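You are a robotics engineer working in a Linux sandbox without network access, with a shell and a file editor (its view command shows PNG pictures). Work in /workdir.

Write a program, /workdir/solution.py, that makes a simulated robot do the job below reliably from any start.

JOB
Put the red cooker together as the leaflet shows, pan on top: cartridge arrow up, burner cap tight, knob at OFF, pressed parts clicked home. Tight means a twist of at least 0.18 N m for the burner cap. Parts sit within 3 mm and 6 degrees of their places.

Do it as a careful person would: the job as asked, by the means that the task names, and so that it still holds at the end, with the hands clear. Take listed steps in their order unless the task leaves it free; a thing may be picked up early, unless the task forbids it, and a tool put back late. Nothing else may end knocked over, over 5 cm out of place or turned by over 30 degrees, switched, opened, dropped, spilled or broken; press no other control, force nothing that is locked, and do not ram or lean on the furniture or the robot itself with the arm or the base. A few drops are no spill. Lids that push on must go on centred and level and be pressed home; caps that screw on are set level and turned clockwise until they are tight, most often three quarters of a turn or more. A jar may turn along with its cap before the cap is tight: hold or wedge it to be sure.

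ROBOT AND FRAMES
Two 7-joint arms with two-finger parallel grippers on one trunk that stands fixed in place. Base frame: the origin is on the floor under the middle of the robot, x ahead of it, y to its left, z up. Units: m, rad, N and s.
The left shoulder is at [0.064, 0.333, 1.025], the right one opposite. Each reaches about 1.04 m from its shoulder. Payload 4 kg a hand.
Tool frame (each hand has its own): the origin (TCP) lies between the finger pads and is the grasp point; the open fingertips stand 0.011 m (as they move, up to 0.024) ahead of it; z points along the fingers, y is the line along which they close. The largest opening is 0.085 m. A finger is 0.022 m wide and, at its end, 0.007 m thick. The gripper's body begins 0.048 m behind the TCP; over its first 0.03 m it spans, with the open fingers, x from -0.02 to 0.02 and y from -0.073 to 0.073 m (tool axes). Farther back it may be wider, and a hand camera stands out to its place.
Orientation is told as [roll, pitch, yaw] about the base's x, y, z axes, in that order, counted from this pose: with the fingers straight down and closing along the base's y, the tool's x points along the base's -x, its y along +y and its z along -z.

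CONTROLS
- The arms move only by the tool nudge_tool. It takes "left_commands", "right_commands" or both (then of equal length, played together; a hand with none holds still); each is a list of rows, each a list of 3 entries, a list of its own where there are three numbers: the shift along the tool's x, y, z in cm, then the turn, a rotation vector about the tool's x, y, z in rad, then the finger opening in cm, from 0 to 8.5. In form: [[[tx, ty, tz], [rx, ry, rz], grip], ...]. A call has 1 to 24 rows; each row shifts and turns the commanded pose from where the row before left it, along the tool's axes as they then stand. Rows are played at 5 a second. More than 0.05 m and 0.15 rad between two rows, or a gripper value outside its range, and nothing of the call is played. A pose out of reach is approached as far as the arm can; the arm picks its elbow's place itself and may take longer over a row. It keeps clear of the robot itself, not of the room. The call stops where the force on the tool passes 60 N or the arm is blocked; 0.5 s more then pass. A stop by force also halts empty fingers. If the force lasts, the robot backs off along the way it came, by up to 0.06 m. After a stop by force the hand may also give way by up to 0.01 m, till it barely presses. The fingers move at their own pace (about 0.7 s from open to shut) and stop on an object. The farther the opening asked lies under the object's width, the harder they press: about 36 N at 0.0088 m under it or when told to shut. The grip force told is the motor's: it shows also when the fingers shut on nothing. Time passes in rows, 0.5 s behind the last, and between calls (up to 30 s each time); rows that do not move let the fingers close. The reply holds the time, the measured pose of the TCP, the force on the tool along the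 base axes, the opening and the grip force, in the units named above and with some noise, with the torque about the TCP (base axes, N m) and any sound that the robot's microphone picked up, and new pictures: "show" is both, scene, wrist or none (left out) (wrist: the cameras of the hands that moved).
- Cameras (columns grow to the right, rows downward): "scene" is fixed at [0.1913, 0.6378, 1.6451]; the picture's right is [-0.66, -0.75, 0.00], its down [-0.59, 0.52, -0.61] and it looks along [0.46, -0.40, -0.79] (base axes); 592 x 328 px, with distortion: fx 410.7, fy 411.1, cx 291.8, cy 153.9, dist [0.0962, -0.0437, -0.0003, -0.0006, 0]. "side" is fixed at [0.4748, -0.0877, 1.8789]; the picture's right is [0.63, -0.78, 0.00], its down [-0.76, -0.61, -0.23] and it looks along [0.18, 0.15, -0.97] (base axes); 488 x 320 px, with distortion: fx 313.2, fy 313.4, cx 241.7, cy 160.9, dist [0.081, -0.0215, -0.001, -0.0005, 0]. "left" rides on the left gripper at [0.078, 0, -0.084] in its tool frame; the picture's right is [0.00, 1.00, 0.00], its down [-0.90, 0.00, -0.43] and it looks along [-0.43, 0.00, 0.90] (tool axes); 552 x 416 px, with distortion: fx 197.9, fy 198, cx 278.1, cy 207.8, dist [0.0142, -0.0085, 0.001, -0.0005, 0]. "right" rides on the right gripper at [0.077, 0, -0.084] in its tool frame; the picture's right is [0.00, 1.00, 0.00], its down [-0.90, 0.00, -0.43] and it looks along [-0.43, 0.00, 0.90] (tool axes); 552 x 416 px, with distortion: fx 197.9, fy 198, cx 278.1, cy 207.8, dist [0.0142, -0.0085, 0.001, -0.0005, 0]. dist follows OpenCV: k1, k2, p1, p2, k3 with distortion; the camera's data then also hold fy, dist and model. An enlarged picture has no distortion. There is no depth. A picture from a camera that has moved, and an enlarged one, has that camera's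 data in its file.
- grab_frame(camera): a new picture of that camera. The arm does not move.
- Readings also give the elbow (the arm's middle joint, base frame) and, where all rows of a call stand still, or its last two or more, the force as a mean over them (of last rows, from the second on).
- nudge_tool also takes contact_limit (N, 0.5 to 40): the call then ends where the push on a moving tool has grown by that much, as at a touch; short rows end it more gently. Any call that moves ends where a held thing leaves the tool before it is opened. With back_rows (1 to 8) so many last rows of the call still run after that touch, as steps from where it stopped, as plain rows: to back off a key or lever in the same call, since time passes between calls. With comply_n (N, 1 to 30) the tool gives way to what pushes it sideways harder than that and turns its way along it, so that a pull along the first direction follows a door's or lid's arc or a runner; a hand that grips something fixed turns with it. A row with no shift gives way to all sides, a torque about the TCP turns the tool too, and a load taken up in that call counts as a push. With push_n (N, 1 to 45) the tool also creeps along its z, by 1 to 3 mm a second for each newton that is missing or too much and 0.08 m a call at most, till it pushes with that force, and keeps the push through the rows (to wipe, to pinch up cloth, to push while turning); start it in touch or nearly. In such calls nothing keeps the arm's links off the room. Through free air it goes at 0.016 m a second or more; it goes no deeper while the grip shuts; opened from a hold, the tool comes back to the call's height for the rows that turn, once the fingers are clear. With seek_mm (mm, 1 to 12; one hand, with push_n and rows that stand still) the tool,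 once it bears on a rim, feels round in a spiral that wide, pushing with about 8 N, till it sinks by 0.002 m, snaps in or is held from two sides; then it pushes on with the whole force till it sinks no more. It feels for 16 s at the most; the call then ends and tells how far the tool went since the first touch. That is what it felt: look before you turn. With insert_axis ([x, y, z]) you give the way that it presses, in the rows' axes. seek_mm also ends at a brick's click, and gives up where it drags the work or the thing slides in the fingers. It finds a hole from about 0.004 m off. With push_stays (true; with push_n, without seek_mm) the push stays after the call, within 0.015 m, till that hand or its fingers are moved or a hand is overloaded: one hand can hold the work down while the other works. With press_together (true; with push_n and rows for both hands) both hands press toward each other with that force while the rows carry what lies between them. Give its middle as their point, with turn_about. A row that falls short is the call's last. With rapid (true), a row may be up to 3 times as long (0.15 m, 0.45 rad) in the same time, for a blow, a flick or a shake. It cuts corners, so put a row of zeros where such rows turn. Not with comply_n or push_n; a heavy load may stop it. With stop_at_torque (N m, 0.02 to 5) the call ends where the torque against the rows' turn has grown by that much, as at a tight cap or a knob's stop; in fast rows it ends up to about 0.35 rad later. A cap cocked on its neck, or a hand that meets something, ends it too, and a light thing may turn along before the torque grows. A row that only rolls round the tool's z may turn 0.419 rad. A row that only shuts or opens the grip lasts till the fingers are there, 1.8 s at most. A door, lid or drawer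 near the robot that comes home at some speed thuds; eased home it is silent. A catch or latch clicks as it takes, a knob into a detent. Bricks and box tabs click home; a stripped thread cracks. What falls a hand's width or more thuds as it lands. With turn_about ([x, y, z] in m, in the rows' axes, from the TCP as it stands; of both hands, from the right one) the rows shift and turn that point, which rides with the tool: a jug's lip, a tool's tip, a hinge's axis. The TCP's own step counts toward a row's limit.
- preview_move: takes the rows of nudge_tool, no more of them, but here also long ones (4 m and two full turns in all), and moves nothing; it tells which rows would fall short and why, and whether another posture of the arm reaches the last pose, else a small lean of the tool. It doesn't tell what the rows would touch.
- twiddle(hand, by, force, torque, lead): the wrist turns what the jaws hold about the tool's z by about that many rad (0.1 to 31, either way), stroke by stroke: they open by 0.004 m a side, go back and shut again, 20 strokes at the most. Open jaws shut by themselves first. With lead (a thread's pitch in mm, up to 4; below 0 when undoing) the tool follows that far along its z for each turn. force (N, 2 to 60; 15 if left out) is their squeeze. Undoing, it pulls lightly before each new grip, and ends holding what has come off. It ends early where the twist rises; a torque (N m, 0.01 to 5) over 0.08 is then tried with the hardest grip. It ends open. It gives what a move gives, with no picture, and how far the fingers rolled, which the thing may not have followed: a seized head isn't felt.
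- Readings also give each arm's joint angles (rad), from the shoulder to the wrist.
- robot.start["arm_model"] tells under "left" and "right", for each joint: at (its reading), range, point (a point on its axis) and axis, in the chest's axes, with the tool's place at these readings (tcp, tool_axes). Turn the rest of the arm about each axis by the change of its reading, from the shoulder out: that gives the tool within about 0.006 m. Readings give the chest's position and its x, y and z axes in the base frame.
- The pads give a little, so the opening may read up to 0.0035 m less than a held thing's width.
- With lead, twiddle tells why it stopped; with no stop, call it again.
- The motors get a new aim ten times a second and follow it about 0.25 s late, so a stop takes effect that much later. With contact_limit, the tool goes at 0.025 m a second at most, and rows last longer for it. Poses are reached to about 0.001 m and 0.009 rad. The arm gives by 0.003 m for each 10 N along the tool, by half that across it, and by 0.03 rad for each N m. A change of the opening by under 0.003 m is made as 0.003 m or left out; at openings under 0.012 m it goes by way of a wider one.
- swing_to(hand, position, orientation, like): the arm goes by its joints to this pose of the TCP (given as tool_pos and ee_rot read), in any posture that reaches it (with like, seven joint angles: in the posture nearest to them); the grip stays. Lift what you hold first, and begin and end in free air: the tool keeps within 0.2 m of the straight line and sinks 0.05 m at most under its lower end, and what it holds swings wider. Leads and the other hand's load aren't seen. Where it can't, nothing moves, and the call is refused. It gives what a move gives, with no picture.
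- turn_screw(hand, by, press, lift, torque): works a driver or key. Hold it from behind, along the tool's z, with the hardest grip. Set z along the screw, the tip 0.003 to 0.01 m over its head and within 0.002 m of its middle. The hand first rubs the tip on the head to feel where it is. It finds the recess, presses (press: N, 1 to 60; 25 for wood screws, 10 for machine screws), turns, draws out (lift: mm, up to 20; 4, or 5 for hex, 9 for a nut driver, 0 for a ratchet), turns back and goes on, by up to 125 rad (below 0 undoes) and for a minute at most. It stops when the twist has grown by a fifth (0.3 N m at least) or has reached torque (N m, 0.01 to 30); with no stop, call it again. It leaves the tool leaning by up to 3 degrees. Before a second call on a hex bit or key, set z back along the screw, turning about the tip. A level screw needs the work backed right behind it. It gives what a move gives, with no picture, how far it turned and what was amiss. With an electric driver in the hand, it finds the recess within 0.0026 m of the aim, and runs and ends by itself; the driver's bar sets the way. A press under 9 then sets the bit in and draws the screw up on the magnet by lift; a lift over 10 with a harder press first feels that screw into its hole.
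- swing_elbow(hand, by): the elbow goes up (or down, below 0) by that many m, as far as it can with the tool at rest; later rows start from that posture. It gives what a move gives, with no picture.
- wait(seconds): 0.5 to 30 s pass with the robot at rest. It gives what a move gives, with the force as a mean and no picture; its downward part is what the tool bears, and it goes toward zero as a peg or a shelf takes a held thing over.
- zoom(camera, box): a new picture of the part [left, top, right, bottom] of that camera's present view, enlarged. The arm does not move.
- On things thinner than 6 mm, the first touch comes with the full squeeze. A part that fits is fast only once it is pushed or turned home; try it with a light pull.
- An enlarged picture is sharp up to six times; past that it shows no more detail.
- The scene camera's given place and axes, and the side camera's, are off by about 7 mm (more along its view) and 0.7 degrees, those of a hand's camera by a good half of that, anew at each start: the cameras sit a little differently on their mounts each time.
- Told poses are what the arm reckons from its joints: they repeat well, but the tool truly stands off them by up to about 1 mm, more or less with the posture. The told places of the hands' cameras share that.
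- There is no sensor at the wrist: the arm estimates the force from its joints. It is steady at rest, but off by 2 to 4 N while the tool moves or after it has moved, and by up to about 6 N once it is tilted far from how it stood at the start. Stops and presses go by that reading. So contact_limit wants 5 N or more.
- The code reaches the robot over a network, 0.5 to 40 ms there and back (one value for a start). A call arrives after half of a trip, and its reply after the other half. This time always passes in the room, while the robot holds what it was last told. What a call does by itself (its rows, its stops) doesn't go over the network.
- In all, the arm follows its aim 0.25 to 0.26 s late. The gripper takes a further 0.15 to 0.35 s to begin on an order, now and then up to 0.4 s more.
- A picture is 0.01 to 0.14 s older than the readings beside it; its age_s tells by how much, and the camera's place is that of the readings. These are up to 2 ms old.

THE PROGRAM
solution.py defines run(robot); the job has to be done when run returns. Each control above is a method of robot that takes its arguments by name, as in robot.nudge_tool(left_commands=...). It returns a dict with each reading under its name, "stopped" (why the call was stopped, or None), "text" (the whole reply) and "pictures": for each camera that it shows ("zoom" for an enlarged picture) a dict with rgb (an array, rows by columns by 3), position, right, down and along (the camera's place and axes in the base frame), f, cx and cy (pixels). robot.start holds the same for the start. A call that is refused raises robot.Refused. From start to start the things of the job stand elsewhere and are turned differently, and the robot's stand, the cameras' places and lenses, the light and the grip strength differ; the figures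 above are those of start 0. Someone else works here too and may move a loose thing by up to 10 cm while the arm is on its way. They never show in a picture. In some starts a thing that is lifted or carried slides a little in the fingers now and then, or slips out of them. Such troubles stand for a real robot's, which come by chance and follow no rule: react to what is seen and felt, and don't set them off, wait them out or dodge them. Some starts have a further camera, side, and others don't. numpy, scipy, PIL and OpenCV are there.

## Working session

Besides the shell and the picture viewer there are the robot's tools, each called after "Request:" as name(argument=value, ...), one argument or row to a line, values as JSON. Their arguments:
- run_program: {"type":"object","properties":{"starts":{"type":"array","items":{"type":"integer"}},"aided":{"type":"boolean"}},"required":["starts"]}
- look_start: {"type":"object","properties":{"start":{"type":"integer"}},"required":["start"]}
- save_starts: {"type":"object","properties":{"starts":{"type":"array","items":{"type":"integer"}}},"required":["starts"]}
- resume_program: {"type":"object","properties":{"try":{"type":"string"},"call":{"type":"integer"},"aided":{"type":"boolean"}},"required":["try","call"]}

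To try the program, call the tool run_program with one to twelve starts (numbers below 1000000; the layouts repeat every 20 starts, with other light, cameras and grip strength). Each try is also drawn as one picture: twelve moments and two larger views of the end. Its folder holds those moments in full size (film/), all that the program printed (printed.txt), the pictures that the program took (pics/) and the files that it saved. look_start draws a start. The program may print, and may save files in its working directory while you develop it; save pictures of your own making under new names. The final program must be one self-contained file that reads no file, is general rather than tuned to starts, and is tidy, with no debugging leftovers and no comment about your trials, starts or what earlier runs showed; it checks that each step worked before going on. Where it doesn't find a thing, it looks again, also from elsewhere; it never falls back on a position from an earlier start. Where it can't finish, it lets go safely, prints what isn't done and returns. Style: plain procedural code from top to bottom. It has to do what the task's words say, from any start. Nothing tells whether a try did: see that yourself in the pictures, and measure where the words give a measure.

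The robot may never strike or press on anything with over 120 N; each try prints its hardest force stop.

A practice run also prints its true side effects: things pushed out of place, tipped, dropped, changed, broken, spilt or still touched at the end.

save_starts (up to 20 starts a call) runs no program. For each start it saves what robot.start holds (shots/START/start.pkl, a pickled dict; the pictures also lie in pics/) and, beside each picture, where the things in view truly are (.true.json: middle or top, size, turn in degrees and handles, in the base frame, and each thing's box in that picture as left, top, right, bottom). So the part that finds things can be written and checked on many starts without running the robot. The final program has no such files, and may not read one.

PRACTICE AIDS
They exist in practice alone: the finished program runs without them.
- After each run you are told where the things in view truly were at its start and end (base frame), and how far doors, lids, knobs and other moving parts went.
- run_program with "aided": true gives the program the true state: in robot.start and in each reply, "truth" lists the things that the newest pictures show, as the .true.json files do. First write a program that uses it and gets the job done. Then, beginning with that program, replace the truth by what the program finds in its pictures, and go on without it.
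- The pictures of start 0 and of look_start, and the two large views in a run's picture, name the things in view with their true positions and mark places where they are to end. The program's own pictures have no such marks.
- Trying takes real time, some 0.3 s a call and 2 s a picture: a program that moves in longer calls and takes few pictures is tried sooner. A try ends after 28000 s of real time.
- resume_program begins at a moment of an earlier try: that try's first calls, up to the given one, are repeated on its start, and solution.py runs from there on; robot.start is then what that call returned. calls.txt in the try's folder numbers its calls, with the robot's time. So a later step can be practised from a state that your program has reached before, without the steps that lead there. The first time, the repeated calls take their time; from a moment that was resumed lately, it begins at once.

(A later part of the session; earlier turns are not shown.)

View /workdir/v/m_scene0.jpg

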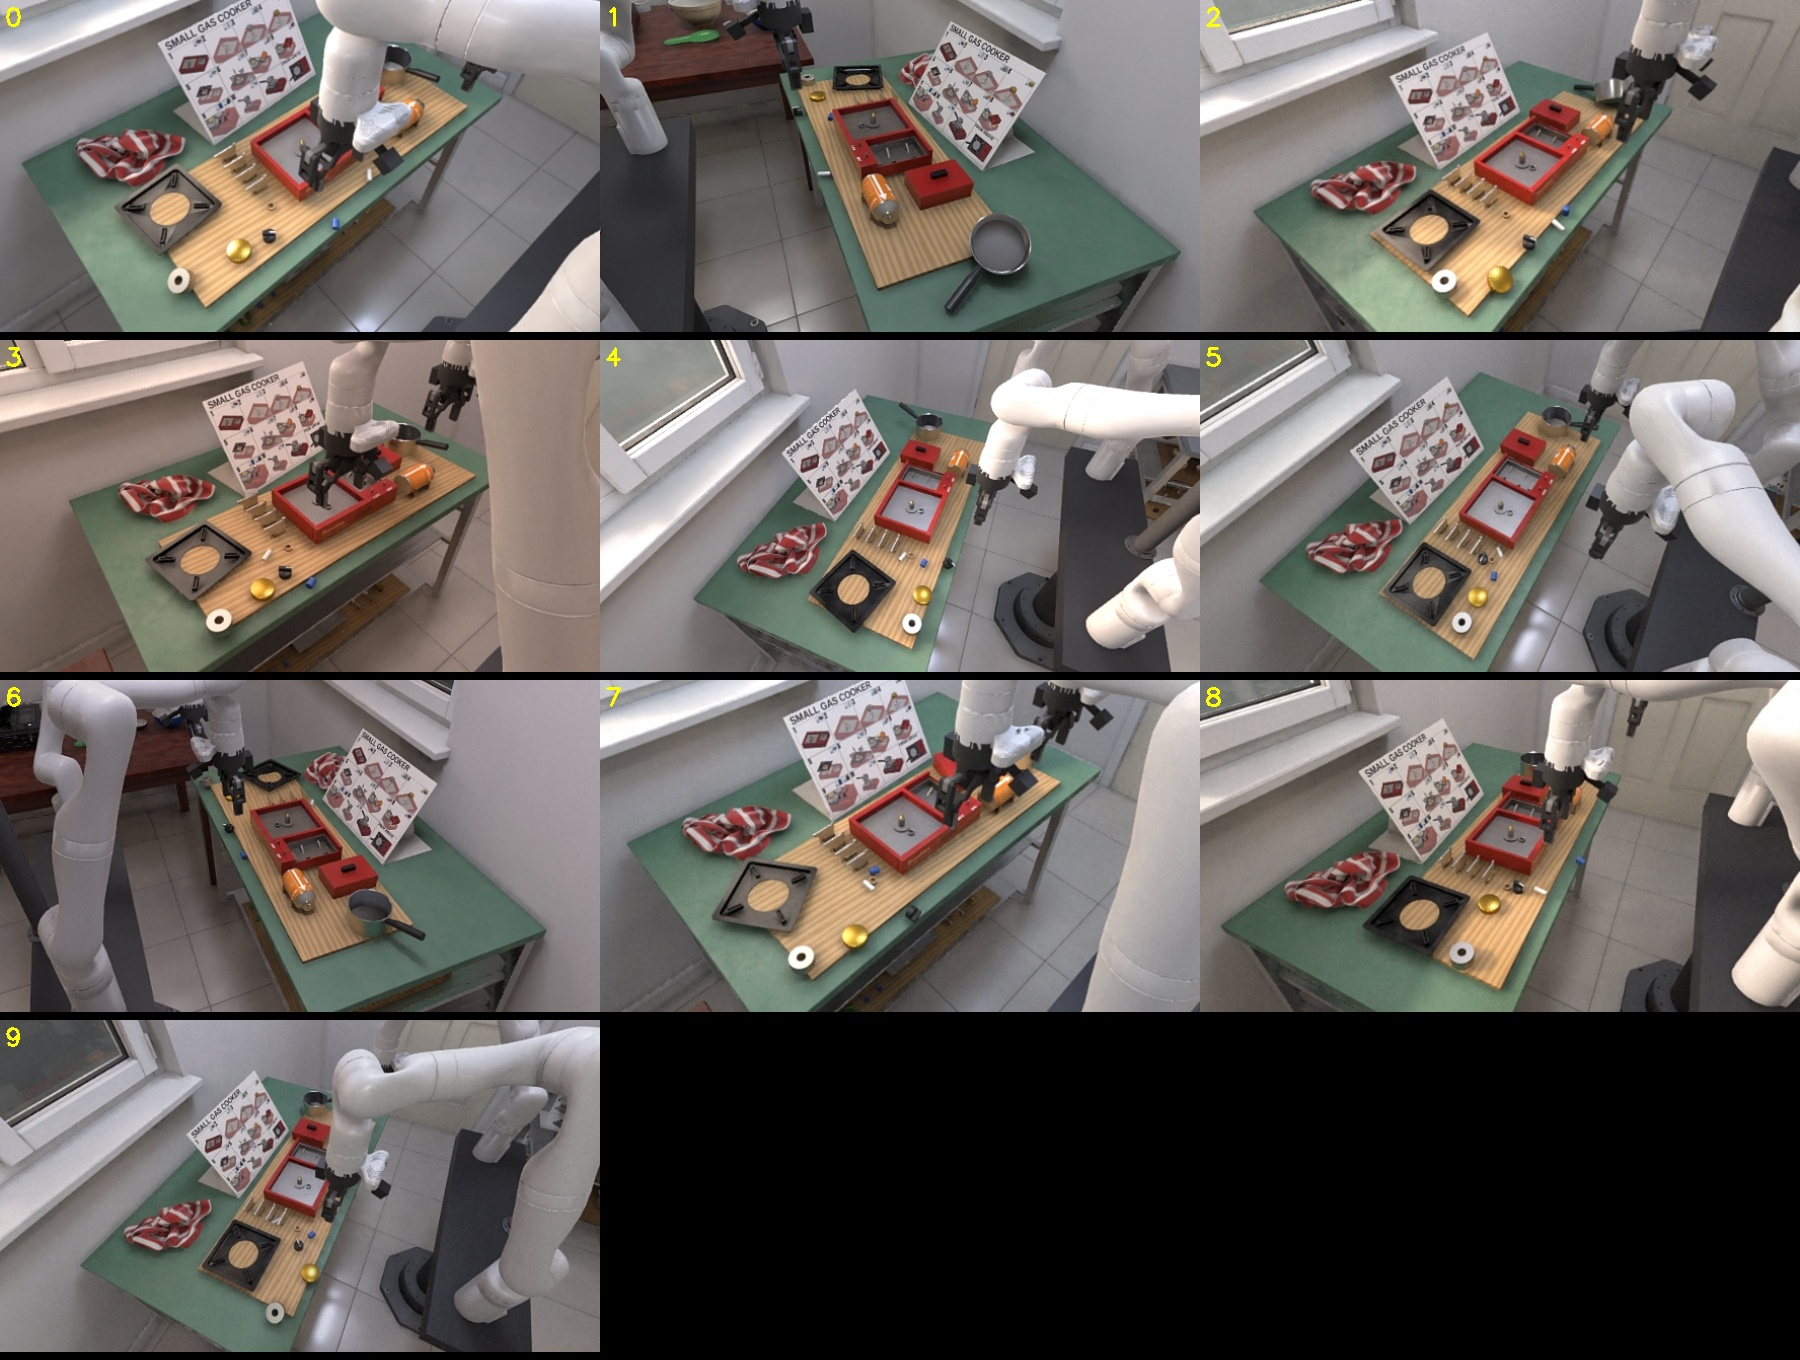

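View /workdir/v/m_scene1.jpg

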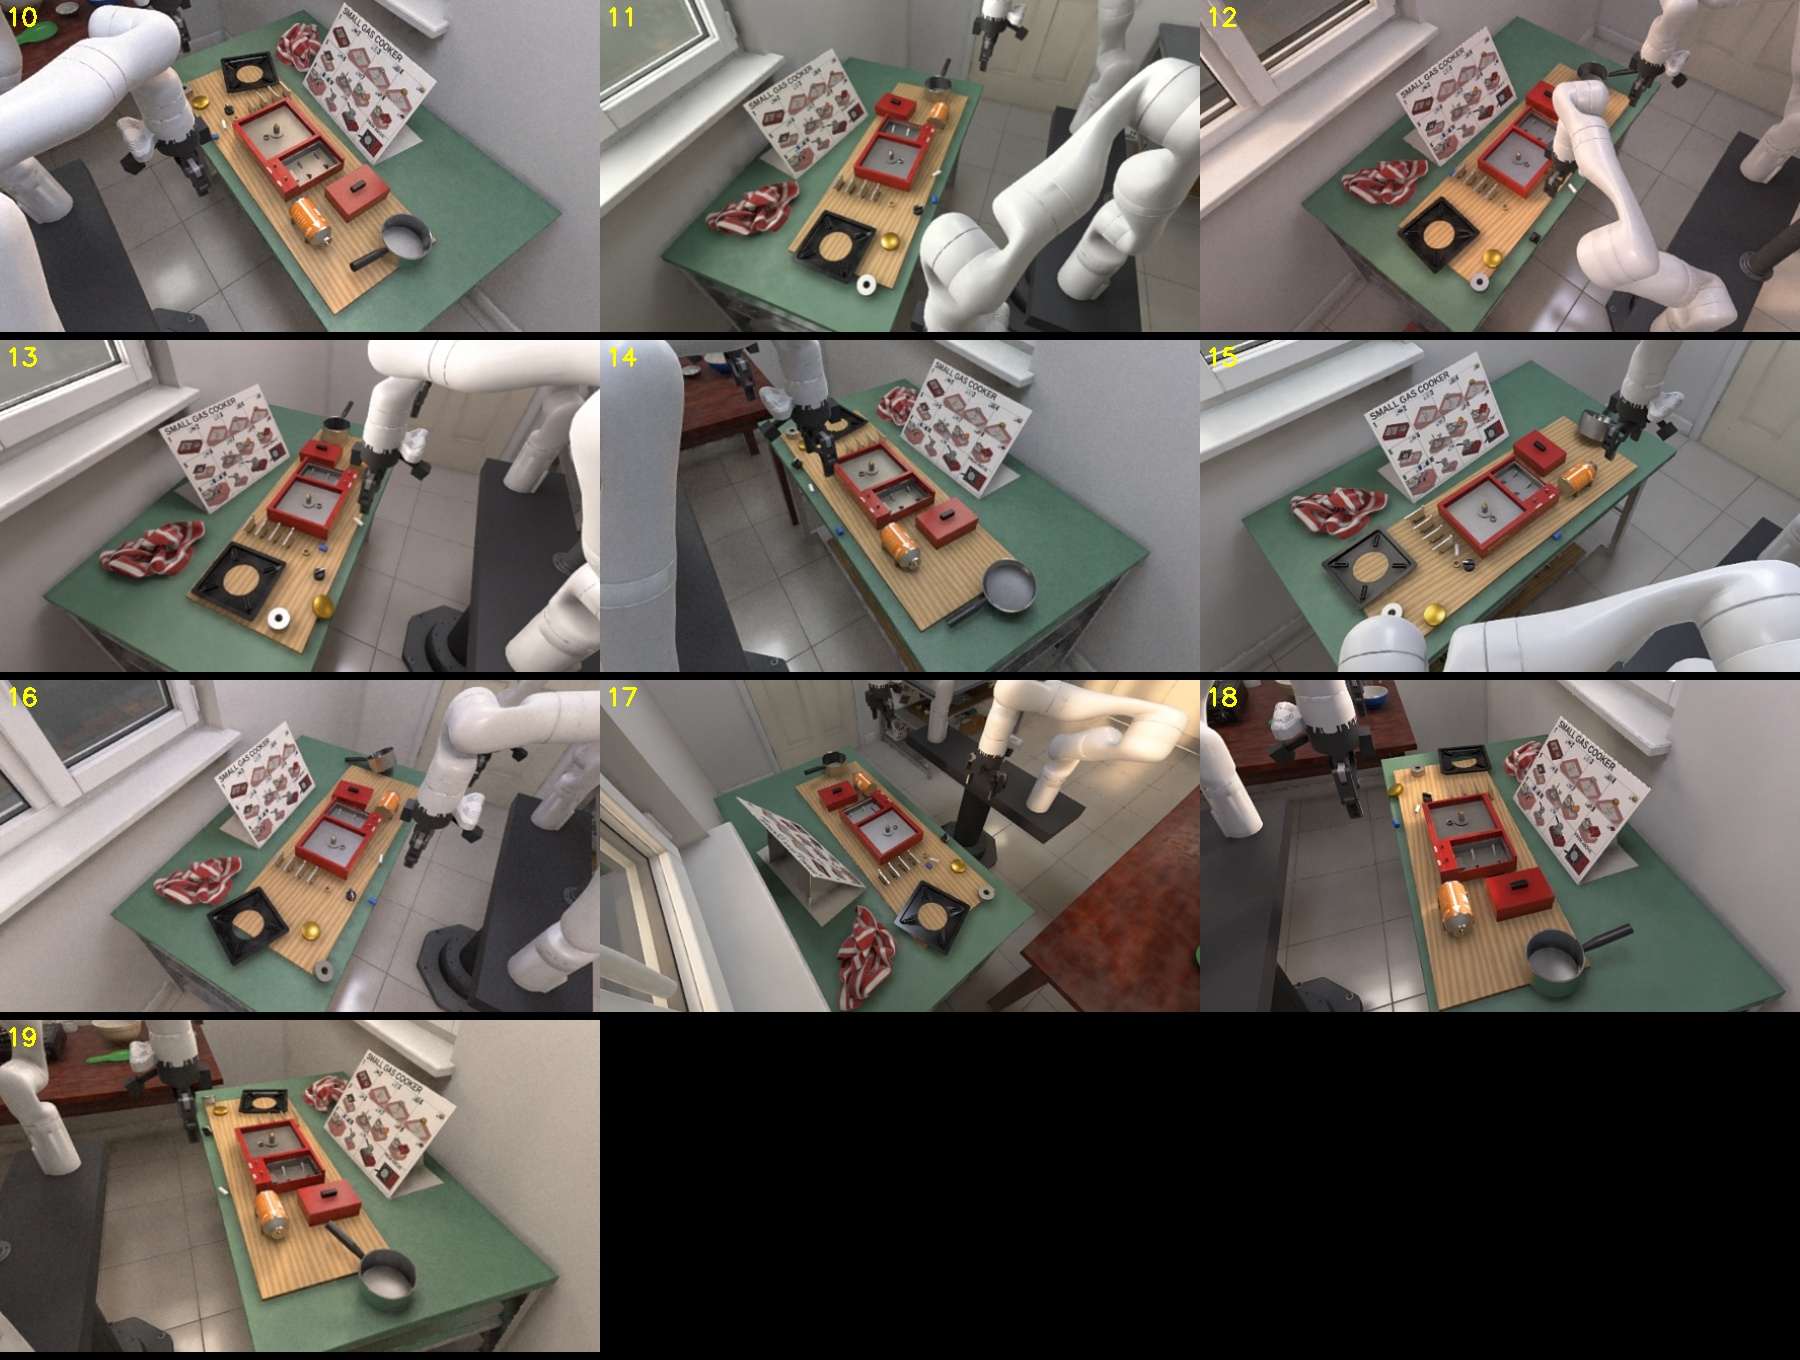

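```bash
cd /workdir; for n in "red cooker" "burner cap" "burner drum" "hood" "lever grip" "custard" "knob" "cartridge \[" "spark" "drip"; do grep "$n" dev/all.txt | awk '{print NR-1, $0}' | sed 's/\[0\.[0-9]*, 0\.[0-9]*, 0\.[0-9]*\] \(-\?[0-9]*\.0 \)/ \1/' | sed 's/ [a-z ]* \[/ [/' | sed "1s/^/== $n\n/"; done
cat > solution.py <<'E'
import numpy as np
def run(robot):
    r=robot.zoom(camera='scene',box=[155,0,325,145])
    print({k:v for k,v in r['pictures']['zoom'].items() if k!='rgb'}, r['pictures']['zoom']['rgb'].shape)
    print(r['text'])
    for b in ([160,15,240,85],[235,0,320,70],[180,55,260,125],[240,40,320,110],[190,85,270,145]):
        r=robot.zoom(camera='scene',box=b)
        print({k:v for k,v in r['pictures']['zoom'].items() if k!='rgb'}, r['pictures']['zoom']['rgb'].shape)
    import sys, os
    print(sys.version, os.getcwd(), dir(robot))
E
```

```text
== red cooker
0 [0.69, 0.113, 0.794]  -91.0 0 [0.752, 0.835] 
1 [0.685, 0.075, 0.794]  -90.0 0 [0.752, 0.835] 
2 [0.695, 0.084, 0.794]  -90.0 0 [0.752, 0.835] 
3 [0.685, 0.075, 0.794]  -90.0 0 [0.752, 0.835] 
4 [0.682, 0.11, 0.794]  -92.0 0 [0.752, 0.835] 
5 [0.685, 0.073, 0.794]  -90.0 0 [0.752, 0.835] 
6 [0.691, 0.08, 0.794]  -91.0 0 [0.752, 0.835] 
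7 [0.689, 0.042, 0.794]  -90.0 0 [0.752, 0.835] 
8 [0.685, 0.125, 0.794]  -90.0 0 [0.752, 0.835] 
9 [0.677, 0.125, 0.794]  -89.0 0 [0.752, 0.835] 
10 [0.682, 0.115, 0.794]  -91.0 0 [0.752, 0.835] 
11 [0.682, 0.073, 0.794]  -89.0 0 [0.752, 0.835] 
12 [0.695, 0.085, 0.794]  -90.0 0 [0.752, 0.835] 
13 [0.676, 0.073, 0.794]  -90.0 0 [0.752, 0.835] 
14 [0.685, 0.075, 0.794]  -90.0 0 [0.752, 0.835] 
15 [0.688, 0.099, 0.794]  -91.0 0 [0.752, 0.835] 
16 [0.688, 0.164, 0.794]  -92.0 0 [0.752, 0.835] 
17 [0.696, 0.038, 0.794]  -90.0 0 [0.752, 0.835] 
18 [0.672, 0.046, 0.794]  -91.0 0 [0.752, 0.835] 
19 [0.685, 0.125, 0.794]  -90.0 0 [0.752, 0.835] 
== burner cap
0 [0.585, 0.455, 0.76]  -91.0 0 [0.752, 0.768] 
1 [0.575, 0.415, 0.76]  -90.0 0 [0.752, 0.768] 
2 [0.53, 0.452, 0.759]  41.0 26 [0.735, 0.784] 
3 [0.551, 0.409, 0.76]  11.0 0 [0.752, 0.768] 
4 [0.55, 0.436, 0.76]  -106.0 0 [0.752, 0.768] 
5 [0.598, 0.402, 0.76]  -93.0 0 [0.752, 0.768] 
6 [0.584, 0.421, 0.76]  -91.0 0 [0.752, 0.768] 
7 [0.534, 0.383, 0.76]  39.0 0 [0.752, 0.768] 
8 [0.637, 0.411, 0.76]  179.0 0 [0.752, 0.768] 
9 [0.511, 0.458, 0.76]  -105.0 0 [0.752, 0.768] 
10 [0.559, 0.455, 0.76]  164.0 0 [0.752, 0.768] 
11 [0.569, 0.412, 0.76]  -89.0 0 [0.752, 0.768] 
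12 [0.558, 0.457, 0.76]  -34.0 0 [0.752, 0.768] 
13 [0.509, 0.42, 0.759]  106.0 27 [0.736, 0.782] 
14 [0.575, 0.415, 0.76]  -90.0 0 [0.752, 0.768] 
15 [0.55, 0.44, 0.76]  104.0 0 [0.752, 0.768] 
16 [0.61, 0.531, 0.76]  101.0 0 [0.752, 0.768] 
17 [0.57, 0.36, 0.76]  -105.0 0 [0.752, 0.768] 
18 [0.508, 0.373, 0.759]  -80.0 25 [0.738, 0.78] 
19 [0.569, 0.499, 0.76]  -125.0 0 [0.752, 0.768] 
== burner drum
0 [0.609, 0.588, 0.762]  -18.0 24 [0.737, 0.787] 
1 [0.566, 0.539, 0.765]  87.0 0 [0.752, 0.778] 
2 [0.614, 0.536, 0.765]  -172.0 0 [0.752, 0.778] 
3 [0.531, 0.528, 0.765]  -173.0 0 [0.752, 0.778] 
4 [0.552, 0.527, 0.765]  -146.0 0 [0.752, 0.778] 
5 [0.596, 0.484, 0.765]  -37.0 0 [0.752, 0.778] 
6 [0.521, 0.566, 0.759]  30.0 16 [0.738, 0.781] 
7 [0.565, 0.499, 0.765]  64.0 0 [0.752, 0.778] 
8 [0.622, 0.568, 0.765]  28.0 0 [0.752, 0.778] 
9 [0.554, 0.6, 0.761]  3.0 21 [0.74, 0.783] 
10 [0.54, 0.531, 0.765]  -176.0 0 [0.752, 0.778] 
11 [0.578, 0.556, 0.76]  89.0 17 [0.74, 0.78] 
12 [0.541, 0.539, 0.765]  -87.0 0 [0.752, 0.778] 
13 [0.59, 0.5, 0.765]  3.0 0 [0.752, 0.778] 
14 [0.561, 0.501, 0.765]  -123.0 0 [0.752, 0.778] 
15 [0.619, 0.518, 0.765]  -7.0 0 [0.752, 0.778] 
16 [0.527, 0.616, 0.762]  -34.0 22 [0.736, 0.788] 
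17 [0.579, 0.496, 0.765]  119.0 0 [0.752, 0.778] 
18 [0.599, 0.465, 0.765]  -10.0 0 [0.752, 0.778] 
19 [0.542, 0.598, 0.763]  -38.0 25 [0.735, 0.79] 
== hood
0 [0.779, -0.125, 0.783]  -97.0 0 [0.752, 0.815] 
1 [0.76, -0.165, 0.783]  90.0 0 [0.752, 0.815] 
2 [0.768, -0.157, 0.783]  90.0 0 [0.752, 0.815] 
3 [0.76, -0.165, 0.783]  90.0 0 [0.752, 0.815] 
4 [0.749, -0.132, 0.783]  88.0 0 [0.752, 0.815] 
5 [0.758, -0.167, 0.783]  90.0 0 [0.752, 0.815] 
6 [0.764, -0.161, 0.783]  89.0 0 [0.752, 0.815] 
7 [0.762, -0.215, 0.783]  71.0 0 [0.752, 0.815] 
8 [0.76, -0.115, 0.783]  90.0 0 [0.752, 0.815] 
9 [0.755, -0.114, 0.783]  91.0 0 [0.752, 0.815] 
10 [0.754, -0.126, 0.783]  89.0 0 [0.752, 0.815] 
11 [0.783, -0.168, 0.783]  84.0 0 [0.752, 0.815] 
12 [0.768, -0.156, 0.783]  90.0 0 [0.752, 0.815] 
13 [0.75, -0.168, 0.783]  90.0 0 [0.752, 0.815] 
14 [0.76, -0.165, 0.783]  90.0 0 [0.752, 0.815] 
15 [0.76, -0.142, 0.783]  89.0 0 [0.752, 0.815] 
16 [0.74, -0.068, 0.783]  -85.0 0 [0.752, 0.815] 
17 [0.742, -0.219, 0.783]  83.0 0 [0.752, 0.815] 
18 [0.742, -0.196, 0.783]  89.0 0 [0.752, 0.815] 
19 [0.76, -0.115, 0.783]  90.0 0 [0.752, 0.815] 
== lever grip
0 [0.493, 0.235, 0.749]  -134.0 90 [0.736, 0.761] 
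1 [0.585, 0.267, 0.761]  -33.0 87 [0.749, 0.773] 
2 [0.522, 0.184, 0.752]  89.0 0 [0.74, 0.764] 
3 [0.505, 0.304, 0.749]  -66.0 90 [0.74, 0.758] 
4 [0.58, 0.336, 0.761]  173.0 90 [0.748, 0.773] 
5 [0.591, 0.326, 0.761]  -151.0 87 [0.749, 0.773] 
6 [0.516, 0.081, 0.749]  -91.0 90 [0.74, 0.758] 
7 [0.645, 0.231, 0.761]  155.0 90 [0.75, 0.771] 
8 [0.48, 0.136, 0.748]  -78.0 82 [0.735, 0.762] 
9 [0.558, 0.338, 0.761]  71.0 90 [0.752, 0.77] 
10 [0.528, 0.292, 0.761]  -108.0 87 [0.749, 0.773] 
11 [0.494, 0.209, 0.749]  20.0 90 [0.738, 0.759] 
12 [0.851, 0.303, 0.761]  161.0 90 [0.75, 0.771] 
13 [0.573, 0.252, 0.761]  -93.0 90 [0.748, 0.773] 
14 [0.497, -0.008, 0.749]  178.0 87 [0.737, 0.761] 
15 [0.51, 0.035, 0.749]  3.0 90 [0.738, 0.759] 
16 [0.489, 0.338, 0.749]  -98.0 90 [0.736, 0.761] 
17 [0.656, 0.294, 0.761]  -171.0 87 [0.749, 0.773] 
18 [0.487, 0.204, 0.749]  -167.0 90 [0.738, 0.759] 
19 [0.637, 0.318, 0.761]  125.0 90 [0.748, 0.773] 
== custard
0 [0.716, -0.272, 0.801]  179.0 0 [0.752, 0.851] [[0.644, -0.271, 0.832]]
1 [0.734, -0.424, 0.78]  -161.0 37 [0.664, 0.897] [[0.666, -0.457, 0.766]]
2 [0.726, -0.406, 0.781]  -5.0 40 [0.66, 0.902] [[0.799, -0.424, 0.766]]
3 [0.716, -0.31, 0.801]  180.0 0 [0.752, 0.851] [[0.645, -0.31, 0.832]]
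4 [0.823, -0.326, 0.801]  -17.0 0 [0.752, 0.851] [[0.891, -0.347, 0.832]]
5 [0.653, -0.343, 0.801]  178.0 0 [0.752, 0.851] [[0.582, -0.341, 0.832]]
6 [0.756, -0.374, 0.801]  -73.0 0 [0.752, 0.851] [[0.777, -0.442, 0.832]]
7 [0.737, -0.401, 0.801]  15.0 0 [0.752, 0.851] [[0.806, -0.383, 0.832]]
8 [0.743, -0.299, 0.801]  -171.0 0 [0.752, 0.851] [[0.673, -0.31, 0.832]]
9 [0.766, -0.315, 0.801]  -158.0 0 [0.752, 0.851] [[0.701, -0.342, 0.832]]
10 [0.698, -0.302, 0.801]  178.0 0 [0.752, 0.851] [[0.627, -0.299, 0.832]]
11 [0.655, -0.391, 0.801]  -90.0 0 [0.752, 0.851] [[0.655, -0.463, 0.832]]
12 [0.652, -0.365, 0.801]  -147.0 0 [0.752, 0.851] [[0.592, -0.404, 0.832]]
13 [0.751, -0.397, 0.801]  -93.0 0 [0.752, 0.851] [[0.747, -0.468, 0.832]]
14 [0.693, -0.412, 0.783]  171.0 32 [0.673, 0.892] [[0.616, -0.408, 0.776]]
15 [0.728, -0.41, 0.779]  -70.0 32 [0.672, 0.886] [[0.75, -0.483, 0.768]]
16 [0.769, -0.327, 0.779]  9.0 35 [0.667, 0.892] [[0.845, -0.322, 0.766]]
17 [0.701, -0.395, 0.801]  16.0 0 [0.752, 0.851] [[0.769, -0.375, 0.832]]
18 [0.796, -0.401, 0.801]  -1.0 0 [0.752, 0.851] [[0.867, -0.403, 0.832]]
19 [0.757, -0.339, 0.795]  117.0 6 [0.738, 0.853] [[0.722, -0.278, 0.827]]
== knob
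0 [0.569, 0.38, 0.766]  -41.0 0 [0.752, 0.78] 
1 [0.492, 0.346, 0.756]  83.0 90 [0.738, 0.773] 
2 [0.535, 0.333, 0.766]  -79.0 0 [0.752, 0.78] 
3 [0.56, 0.34, 0.766]  -40.0 0 [0.752, 0.78] 
4 [0.505, 0.304, 0.759]  -110.0 25 [0.737, 0.781] 
5 [0.648, 0.297, 0.766]  -176.0 0 [0.752, 0.78] 
6 [0.512, 0.235, 0.76]  -148.0 29 [0.737, 0.783] 
7 [0.489, 0.247, 0.756]  97.0 90 [0.737, 0.775] 
8 [0.594, 0.328, 0.766]  -106.0 0 [0.752, 0.78] 
9 [0.581, 0.392, 0.766]  47.0 0 [0.752, 0.78] 
10 [0.621, 0.368, 0.766]  179.0 0 [0.752, 0.78] 
11 [0.53, 0.276, 0.766]  -43.0 0 [0.752, 0.78] 
12 [0.495, 0.325, 0.756]  -87.0 90 [0.733, 0.778] 
13 [0.552, 0.338, 0.766]  -40.0 0 [0.752, 0.78] 
14 [0.507, 0.334, 0.76]  101.0 32 [0.738, 0.782] 
15 [0.601, 0.288, 0.766]  135.0 0 [0.752, 0.78] 
16 [0.555, 0.362, 0.766]  -142.0 0 [0.752, 0.78] 
17 [0.518, 0.235, 0.76]  153.0 33 [0.737, 0.783] 
18 [0.602, 0.293, 0.766]  62.0 0 [0.752, 0.78] 
19 [0.502, 0.377, 0.759]  55.0 26 [0.737, 0.781] 
== cartridge [
0 [0.601, -0.143, 0.786]  179.0 90 [0.753, 0.82] 
1 [0.599, -0.183, 0.786]  180.0 90 [0.753, 0.82] 
2 [0.608, -0.173, 0.786]  180.0 90 [0.753, 0.82] 
3 [0.599, -0.183, 0.786]  180.0 90 [0.753, 0.82] 
4 [0.588, -0.145, 0.786]  178.0 90 [0.753, 0.82] 
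5 [0.598, -0.184, 0.786]  180.0 90 [0.753, 0.82] 
6 [0.603, -0.177, 0.786]  179.0 90 [0.753, 0.82] 
7 [0.604, -0.216, 0.786]  -180.0 90 [0.753, 0.82] 
8 [0.599, -0.133, 0.786]  180.0 90 [0.753, 0.82] 
9 [0.595, -0.134, 0.786]  -179.0 90 [0.753, 0.82] 
10 [0.593, -0.141, 0.786]  179.0 90 [0.753, 0.82] 
11 [0.599, -0.186, 0.786]  -179.0 90 [0.753, 0.82] 
12 [0.608, -0.172, 0.786]  180.0 90 [0.753, 0.82] 
13 [0.589, -0.184, 0.786]  180.0 90 [0.753, 0.82] 
14 [0.599, -0.183, 0.786]  180.0 90 [0.753, 0.82] 
15 [0.6, -0.157, 0.786]  179.0 90 [0.753, 0.82] 
16 [0.595, -0.09, 0.786]  178.0 90 [0.753, 0.82] 
17 [0.611, -0.22, 0.786]  180.0 90 [0.753, 0.82] 
18 [0.581, -0.21, 0.786]  179.0 90 [0.753, 0.82] 
19 [0.599, -0.133, 0.786]  180.0 90 [0.753, 0.82] 
== spark
0 [0.533, 0.073, 0.758]  -138.0 90 [0.752, 0.764] 
1 [0.503, 0.008, 0.749]  -169.0 79 [0.739, 0.76] 
2 [0.516, 0.235, 0.75]  -113.0 78 [0.737, 0.762] 
3 [0.634, 0.341, 0.758]  -149.0 90 [0.752, 0.764] 
4 [0.65, 0.334, 0.758]  164.0 90 [0.751, 0.765] 
5 [0.613, 0.251, 0.758]  -129.0 90 [0.751, 0.765] 
6 [0.846, 0.268, 0.758]  144.0 90 [0.751, 0.765] 
7 [0.624, 0.269, 0.758]  -91.0 90 [0.751, 0.765] 
8 [0.542, 0.309, 0.758]  -87.0 90 [0.752, 0.764] 
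9 [0.69, 0.337, 0.758]  151.0 90 [0.752, 0.764] 
10 [0.576, 0.321, 0.758]  162.0 90 [0.751, 0.765] 
11 [0.519, 0.102, 0.758]  147.0 90 [0.751, 0.765] 
12 [0.504, 0.098, 0.746]  -20.0 90 [0.74, 0.752] 
13 [0.514, 0.102, 0.758]  59.0 90 [0.751, 0.765] 
14 [0.502, 0.206, 0.746]  171.0 90 [0.739, 0.753] 
15 [0.659, 0.284, 0.758]  -127.0 90 [0.751, 0.765] 
16 [0.526, 0.172, 0.758]  15.0 90 [0.751, 0.765] 
17 [0.623, 0.283, 0.758]  -146.0 90 [0.751, 0.765] 
18 [0.561, 0.251, 0.758]  158.0 90 [0.751, 0.765] 
19 [0.502, 0.051, 0.746]  -155.0 90 [0.738, 0.754] 
== drip
0 [0.792, 0.514, 0.759]  5.0 0 [0.752, 0.767] 
1 [0.749, 0.5, 0.759]  -17.0 0 [0.752, 0.767] 
2 [0.758, 0.449, 0.759]  -90.0 0 [0.752, 0.767] 
3 [0.725, 0.481, 0.759]  102.0 0 [0.752, 0.767] 
4 [0.751, 0.491, 0.759]  -17.0 0 [0.752, 0.767] 
5 [0.747, 0.438, 0.759]  -90.0 0 [0.752, 0.767] 
6 [0.771, 0.514, 0.759]  -158.0 0 [0.752, 0.767] 
7 [0.766, 0.458, 0.759]  -144.0 0 [0.752, 0.767] 
8 [0.777, 0.51, 0.759]  92.0 0 [0.752, 0.767] 
9 [0.733, 0.491, 0.759]  -89.0 0 [0.752, 0.767] 
10 [0.772, 0.493, 0.759]  159.0 0 [0.752, 0.767] 
11 [0.716, 0.48, 0.759]  -92.0 0 [0.752, 0.767] 
12 [0.741, 0.495, 0.759]  -8.0 0 [0.752, 0.767] 
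13 [0.738, 0.437, 0.759]  -90.0 0 [0.752, 0.767] 
14 [0.728, 0.487, 0.759]  -167.0 0 [0.752, 0.767] 
15 [0.78, 0.486, 0.759]  2.0 0 [0.752, 0.767] 
16 [0.785, 0.605, 0.759]  154.0 0 [0.752, 0.767] 
17 [0.77, 0.444, 0.759]  21.0 0 [0.752, 0.767] 
18 [0.778, 0.498, 0.759]  -7.0 0 [0.752, 0.767] 
19 [0.747, 0.522, 0.759]  72.0 0 [0.752, 0.767] 
```

Request:
run_program(
  starts=[0],
  aided=true,
)

```text
start 0: the program ran to its end; ended at 0 s after 6 calls; force stops 0; side effects: none; picture: runs/003_start0/film.png
truly, at the start (base frame, m): red cooker case middle [0.69, 0.113, 0.794], turned -91.0 degrees; burner drum middle [0.609, 0.588, 0.762], turned -18.0 degrees; square drip plate middle [0.792, 0.514, 0.759], turned 5.0 degrees; pan prong middle [0.823, 0.322, 0.777], turned -91.0 degrees; pan prong middle [0.778, 0.323, 0.777], turned -91.0 degrees; pan prong middle [0.733, 0.323, 0.777], turned -91.0 degrees; pan prong middle [0.688, 0.324, 0.777], turned -91.0 degrees; short orange cartridge middle [0.601, -0.143, 0.786], turned 179.0 degrees; cartridge hood middle [0.779, -0.125, 0.783], turned -97.0 degrees; little custard pan middle [0.716, -0.272, 0.801], turned 179.0 degrees; spark pin middle [0.533, 0.073, 0.758], turned -138.0 degrees; burner cap middle [0.585, 0.455, 0.76], turned -91.0 degrees; pointer knob middle [0.569, 0.38, 0.766], turned -41.0 degrees; lever grip middle [0.493, 0.235, 0.749], turned -134.0 degrees; cooker board middle [0.69, 0.118, 0.763], turned -91.0 degrees
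truly, at the end (base frame, m): red cooker case middle [0.69, 0.113, 0.794], turned -91.0 degrees; burner drum middle [0.609, 0.588, 0.762], turned -18.0 degrees; square drip plate middle [0.792, 0.514, 0.759], turned 5.0 degrees; pan prong middle [0.823, 0.322, 0.777], turned -91.0 degrees; pan prong middle [0.778, 0.323, 0.777], turned -91.0 degrees; pan prong middle [0.733, 0.323, 0.777], turned -91.0 degrees; pan prong middle [0.688, 0.324, 0.777], turned -91.0 degrees; short orange cartridge middle [0.601, -0.143, 0.786], turned 179.0 degrees; cartridge hood middle [0.779, -0.125, 0.783], turned -97.0 degrees; little custard pan middle [0.716, -0.272, 0.801], turned 179.0 degrees; spark pin middle [0.533, 0.073, 0.758], turned -138.0 degrees; burner cap middle [0.585, 0.455, 0.76], turned -91.0 degrees; pointer knob middle [0.569, 0.38, 0.766], turned -41.0 degrees; lever grip middle [0.493, 0.235, 0.749], turned -134.0 degrees; cooker board middle [0.69, 0.118, 0.763], turned -91.0 degrees
{'position': array([0.1913, 0.6378, 1.6451]), 'right': array([-0.6617, -0.7498,  0.    ]), 'down': array([-0.5936,  0.5239, -0.6109]), 'along': array([ 0.458 , -0.4042, -0.7917]), 'f': 942.5, 'cx': 413.2, 'cy': 348.3, 'age_s': 0.096} (328, 592, 3)
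2.29 times; it has an f, cx and cy of its own
{'position': array([0.1913, 0.6378, 1.6451]), 'right': array([-0.6617, -0.7498,  0.    ]), 'down': array([-0.5936,  0.5239, -0.6109]), 'along': array([ 0.458 , -0.4042, -0.7917]), 'f': 1948.6, 'cx': 726.1, 'cy': 650.6, 'age_s': 0.126} (328, 592, 3)
{'position': array([0.1913, 0.6378, 1.6451]), 'right': array([-0.6617, -0.7498,  0.    ]), 'down': array([-0.5936,  0.5239, -0.6109]), 'along': array([ 0.458 , -0.4042, -0.7917]), 'f': 1967.8, 'cx': 363.9, 'cy': 727.3, 'age_s': 0.112} (328, 592, 3)
{'position': array([0.1913, 0.6378, 1.6451]), 'right': array([-0.6617, -0.7498,  0.    ]), 'down': array([-0.5936,  0.5239, -0.6109]), 'along': array([ 0.458 , -0.4042, -0.7917]), 'f': 1936.7, 'cx': 631.9, 'cy': 463.0, 'age_s': 0.119} (328, 592, 3)
{'position': array([0.1913, 0.6378, 1.6451]), 'right': array([-0.6617, -0.7498,  0.    ]), 'down': array([-0.5936,  0.5239, -0.6109]), 'along': array([ 0.458 , -0.4042, -0.7917]), 'f': 1948.6, 'cx': 351.6, 'cy': 535.8, 'age_s': 0.115} (328, 592, 3)
{'position': array([0.1913, 0.6378, 1.6451]), 'right': array([-0.6617, -0.7498,  0.    ]), 'down': array([-0.5936,  0.5239, -0.6109]), 'along': array([ 0.458 , -0.4042, -0.7917]), 'f': 2255.0, 'cx': 633.4, 'cy': 376.4, 'age_s': 0.102} (328, 592, 3)
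3.13.15 (main, Aug  5 2026, 12:25:43) [GCC 15.3.0] /workdir/runs/003_start0 ['Refused', '__class__', '__copy__', '__deepcopy__', '__delattr__', '__dict__', '__dir__', '__doc__', '__eq__', '__firstlineno__', '__format__', '__ge__', '__getattr__', '__getattribute__', '__getstate__', '__gt__', '__hash__', '__init__', '__init_subclass__', '__le__', '__lt__', '__module__', '__ne__', '__new__', '__reduce__', '__reduce_ex__', '__repr__', '__setattr__', '__sizeof__', '__static_attributes__', '__str__', '__subclasshook__', '__weakref__', '_answer', '_n', 'start']
```

```bash
cd /workdir; ls -R runs/003_start0 | head -50; cat runs/003_start0/calls.txt; python3 -c "
import cv2,glob,numpy as np
f=sorted(glob.glob('runs/003_start0/pics/*zoom*.png'))
im=[cv2.imread(x) for x in f]
cv2.imwrite('v/a.jpg',np.vstack([np.hstack(im[i*2:i*2+2]) for i in range(3)]))
"
```

```text
runs/003_start0:
calls.txt
film
film.png
pics
printed.txt
solution.py

runs/003_start0/film:
00_0s.png
01_0s.png
02_0s.png
03_0s.png
04_0s.png
05_0s.png
06_0s.png
07_0s.png
08_0s.png
09_0s.png
10_0s.png
11_0s.png

runs/003_start0/pics:
000_left.json
000_left.png
000_right.json
000_right.png
000_scene.json
000_scene.png
000_side.json
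000_side.png
001_zoom.json
001_zoom.png
002_zoom.json
002_zoom.png
003_zoom.json
003_zoom.png
004_zoom.json
004_zoom.png
005_zoom.json
005_zoom.png
006_zoom.json
006_zoom.png
1 0.0 s zoom
2 0.1 s zoom
3 0.1 s zoom
4 0.1 s zoom
5 0.2 s zoom
6 0.2 s zoom
```

View /workdir/v/a.jpg

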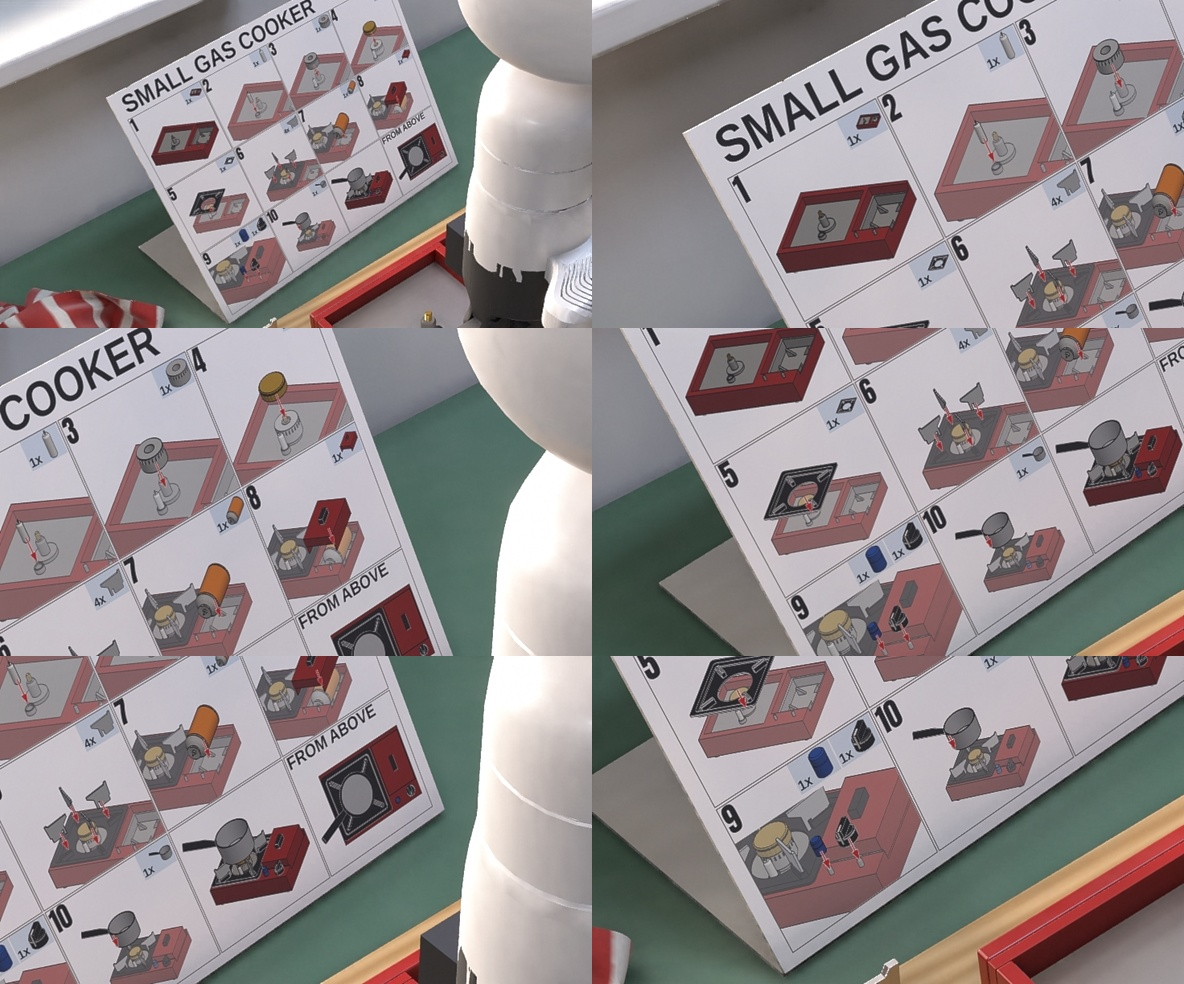

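```bash
cd /workdir; cat > dev/base.py <<'E'
import numpy as np, cv2, pickle, json, time
from scipy.spatial.transform import Rotation as Rot
R0=np.diag([-1.,1,-1])
S={}
def rotv(v): return Rot.from_rotvec(np.asarray(v,float)).as_matrix()
def ori(r=0,p=0,y=0): return Rot.from_euler('xyz',[r,p,y]).as_matrix()@R0
def take(r):
    for k,v in r.items():
        if k not in('pictures',): S[k]=v
    return r
def pose(h): return np.array(S[h+'_tool_pos']),ori(*S[h+'_ee_rot'])
def begin(robot):
    S['robot']=robot; take(robot.start)
    for h in('left','right'): S[h+'_g']=min(8.5,S[h+'_width']*100)
def go(h,p=None,R=None,g=None,step=0.045,rstep=0.14,hold=0,**kw):
    p0,Ra=pose(h)
    p=p0 if p is None else np.array(p,float); R=Ra if R is None else R
    if g is not None: S[h+'_g']=g
    w=Rot.from_matrix(Ra.T@R).as_rotvec()
    n=int(max(1,np.ceil(np.linalg.norm(p-p0)/step),np.ceil(np.linalg.norm(w)/rstep)))
    rows=[[list((Ra@rotv(w*i/n)).T@(p-p0)/n*100),list(w/n),S[h+'_g']] for i in range(n)]+[[[0,0,0],[0,0,0],S[h+'_g']]]*hold
    for i in range(0,len(rows),24):
        r=take(S['robot'].nudge_tool(**{h+'_commands':rows[i:i+24]},**kw))
        if r['stopped']: print('stopped',r['stopped']);break
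    return r
def camat(h,target,dist,R,off=(0,0)):
    a=R@np.array([-0.43,0,0.903]); d=R@np.array([-0.903,0,-0.43])
    c=np.array(target)-dist*(a+off[0]*R[:,1]+off[1]*d)
    return c-R@np.array([0.078,0,-0.084])
def zoomat(h,target,k,pic=None):
    p,R=pose(h); c=p+R@np.array([0.078,0,-0.084])
    d=R.T@(np.array(target)-c); z=d@[-0.43,0,0.903]
    u=278+198*d[1]/z; v=208+198*(d@[-0.903,0,-0.43])/z
    w,hh=276/k,208/k
    u=np.clip(u,w,552-w); v=np.clip(v,hh,416-hh)
    return S['robot'].zoom(camera=h,box=[int(u-w),int(v-hh),int(u+w),int(v+hh)])
def T(name,r=None):
    r=r or S['robot'].start
    return [t for t in r['truth'] if name in t['name']]
E
cat > solution.py <<'E'
exec(open('/workdir/dev/base.py').read())
def run(robot):
    begin(robot); t0=time.time()
    print(type(robot.start['truth']), str(robot.start['truth'])[:300])
    go('right',[0.4,-0.35,1.1])
    R=ori(0,-0.75,0)
    r=go('left',[0.72,0.15,1.03],R,show='wrist')
    print(r['text'], time.time()-t0)
    for v in (60,130,200):
        for u in (190,270,350):
            robot.zoom(camera='left',box=[u-50,v-38,u+50,v+38])
    print(time.time()-t0)
E
```

```text
(no output)
```

Request:
run_program(
  starts=[0],
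  aided=true,
)

```text
start 0: the program ran to its end; ended at 5 s after 11 calls; force stops 0; side effects: none; picture: runs/004_start0/film.png
truly, at the start (base frame, m): red cooker case middle [0.69, 0.113, 0.794], turned -91.0 degrees; burner drum middle [0.609, 0.588, 0.762], turned -18.0 degrees; square drip plate middle [0.792, 0.514, 0.759], turned 5.0 degrees; pan prong middle [0.823, 0.322, 0.777], turned -91.0 degrees; pan prong middle [0.778, 0.323, 0.777], turned -91.0 degrees; pan prong middle [0.733, 0.323, 0.777], turned -91.0 degrees; pan prong middle [0.688, 0.324, 0.777], turned -91.0 degrees; short orange cartridge middle [0.601, -0.143, 0.786], turned 179.0 degrees; cartridge hood middle [0.779, -0.125, 0.783], turned -97.0 degrees; little custard pan middle [0.716, -0.272, 0.801], turned 179.0 degrees; spark pin middle [0.533, 0.073, 0.758], turned -138.0 degrees; burner cap middle [0.585, 0.455, 0.76], turned -91.0 degrees; pointer knob middle [0.569, 0.38, 0.766], turned -41.0 degrees; lever grip middle [0.493, 0.235, 0.749], turned -134.0 degrees; cooker board middle [0.69, 0.118, 0.763], turned -91.0 degrees
truly, at the end (base frame, m): red cooker case middle [0.69, 0.113, 0.794], turned -91.0 degrees; burner drum middle [0.609, 0.588, 0.762], turned -18.0 degrees; square drip plate middle [0.792, 0.514, 0.759], turned 5.0 degrees; pan prong middle [0.823, 0.322, 0.777], turned -91.0 degrees; pan prong middle [0.778, 0.323, 0.777], turned -91.0 degrees; pan prong middle [0.733, 0.323, 0.777], turned -91.0 degrees; pan prong middle [0.688, 0.324, 0.777], turned -91.0 degrees; short orange cartridge middle [0.601, -0.143, 0.786], turned 179.0 degrees; cartridge hood middle [0.779, -0.125, 0.783], turned -97.0 degrees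; little custard pan middle [0.716, -0.272, 0.801], turned 179.0 degrees; spark pin middle [0.533, 0.073, 0.758], turned -138.0 degrees; burner cap middle [0.585, 0.455, 0.76], turned -91.0 degrees; pointer knob middle [0.569, 0.38, 0.766], turned -41.0 degrees; lever grip middle [0.493, 0.235, 0.749], turned -134.0 degrees; cooker board middle [0.69, 0.118, 0.763], turned -91.0 degrees; cooker leaflet middle [1.009, 0.114, 0.873], turned -85.0 degrees
<class 'list'> [{'name': 'red cooker case', 'centre': [0.69, 0.113, 0.794], 'size': [0.3, 0.204, 0.083], 'yaw': -91.0, 'tilt': 0, 'foot_top_z': [0.752, 0.835]}, {'name': 'burner drum', 'centre': [0.609, 0.588, 0.762], 'size': [0.052, 0.052, 0.026], 'yaw': -18.0, 'tilt': 24, 'foot_top_z': [0.737, 0.787]}, {'name': 
t: 4.5
left_tool_pos: [0.7197, 0.1506, 1.0297]
left_ee_rot: [-0.002, -0.745, 0.003]
left_contact_force: [0.5, 2.3, 1.2]
left_wrist_torque: [-0.16, 0.44, -0.39]
left_width: 0.0853
left_grip_force: 0.1
left_joint angles: [0.997, 0.672, 1.063, 1.548, -0.801, 0.552, -2.864]
left_elbow: [0.212, 0.111, 1.3513]
right_tool_pos: [0.4001, -0.3498, 1.0993]
right_ee_rot: [0.003, -0.003, 0.0]
right_contact_force: [-0.6, -0.2, 1.6]
right_wrist_torque: [0.03, -0.02, 0.02]
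right_width: 0.0853
right_grip_force: 0.1
right_joint angles: [-0.941, 0.155, -1.014, 1.597, 0.129, 1.461, 3.06]
right_elbow: [0.088, -0.3832, 1.4411]
left joints allow a turn about the tool's z of: [6.283, -0.349]
chest position: [0.0, -0.0, 1.0247]
chest axes: [[1.0, -0.0001, 0.0], [0.0001, 1.0, 0.0], [0.0, 0.0, 1.0]] 3.4548277854919434
6.397906064987183
```

```bash
cd /workdir; cat > dev/mm.py <<'E'
import cv2,glob,numpy as np,sys,os
# usage: mm.py rundir|last pattern cols [first last] [rot] 
a=sys.argv
d=a[1]
if d=='last': d=sorted(glob.glob('/workdir/runs/*'))[-1]
elif not os.path.exists(d): d=glob.glob('/workdir/runs/'+d+'*')[0]
f=sorted(glob.glob(d+'/pics/*'+a[2]+'*.png')+glob.glob(d+'/*'+a[2]+'*.jpg'))
f=[x for x in f if '/000_' not in x]
cols=int(a[3])
if len(a)>4 and a[4]!='-':
    sel=[]
    for part in a[4].split(','):
        if ':' in part: lo,hi=part.split(':'); sel+=f[int(lo or 0):int(hi) if hi else None]
        else: sel.append(f[int(part)])
    f=sel
rot=len(a)>5 and a[5]=='r'
k=float(a[6]) if len(a)>6 else 1
ims=[]
for x in f:
    im=cv2.imread(x)
    if rot: im=im[::-1,::-1].copy()
    c=np.zeros((416,552,3),np.uint8); s=min(416/im.shape[0],552/im.shape[1]); im=cv2.resize(im,None,fx=s,fy=s,interpolation=cv2.INTER_AREA)[:416,:552]; c[:im.shape[0],:im.shape[1]]=im
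    c=cv2.resize(c,None,fx=k,fy=k,interpolation=cv2.INTER_AREA)
    cv2.putText(c,os.path.basename(x)[:-4],(3,14),0,0.5,(0,255,255),1); ims.append(c)
while len(ims)%cols: ims.append(ims[0]*0)
cv2.imwrite('/workdir/v/a.jpg',np.vstack([np.hstack(ims[i:i+cols]) for i in range(0,len(ims),cols)]),[1,90])
print(d,len(f))
E
python3 dev/mm.py last _ 4 - r 0.7
```

```text
/workdir/runs/004_start0 10
```

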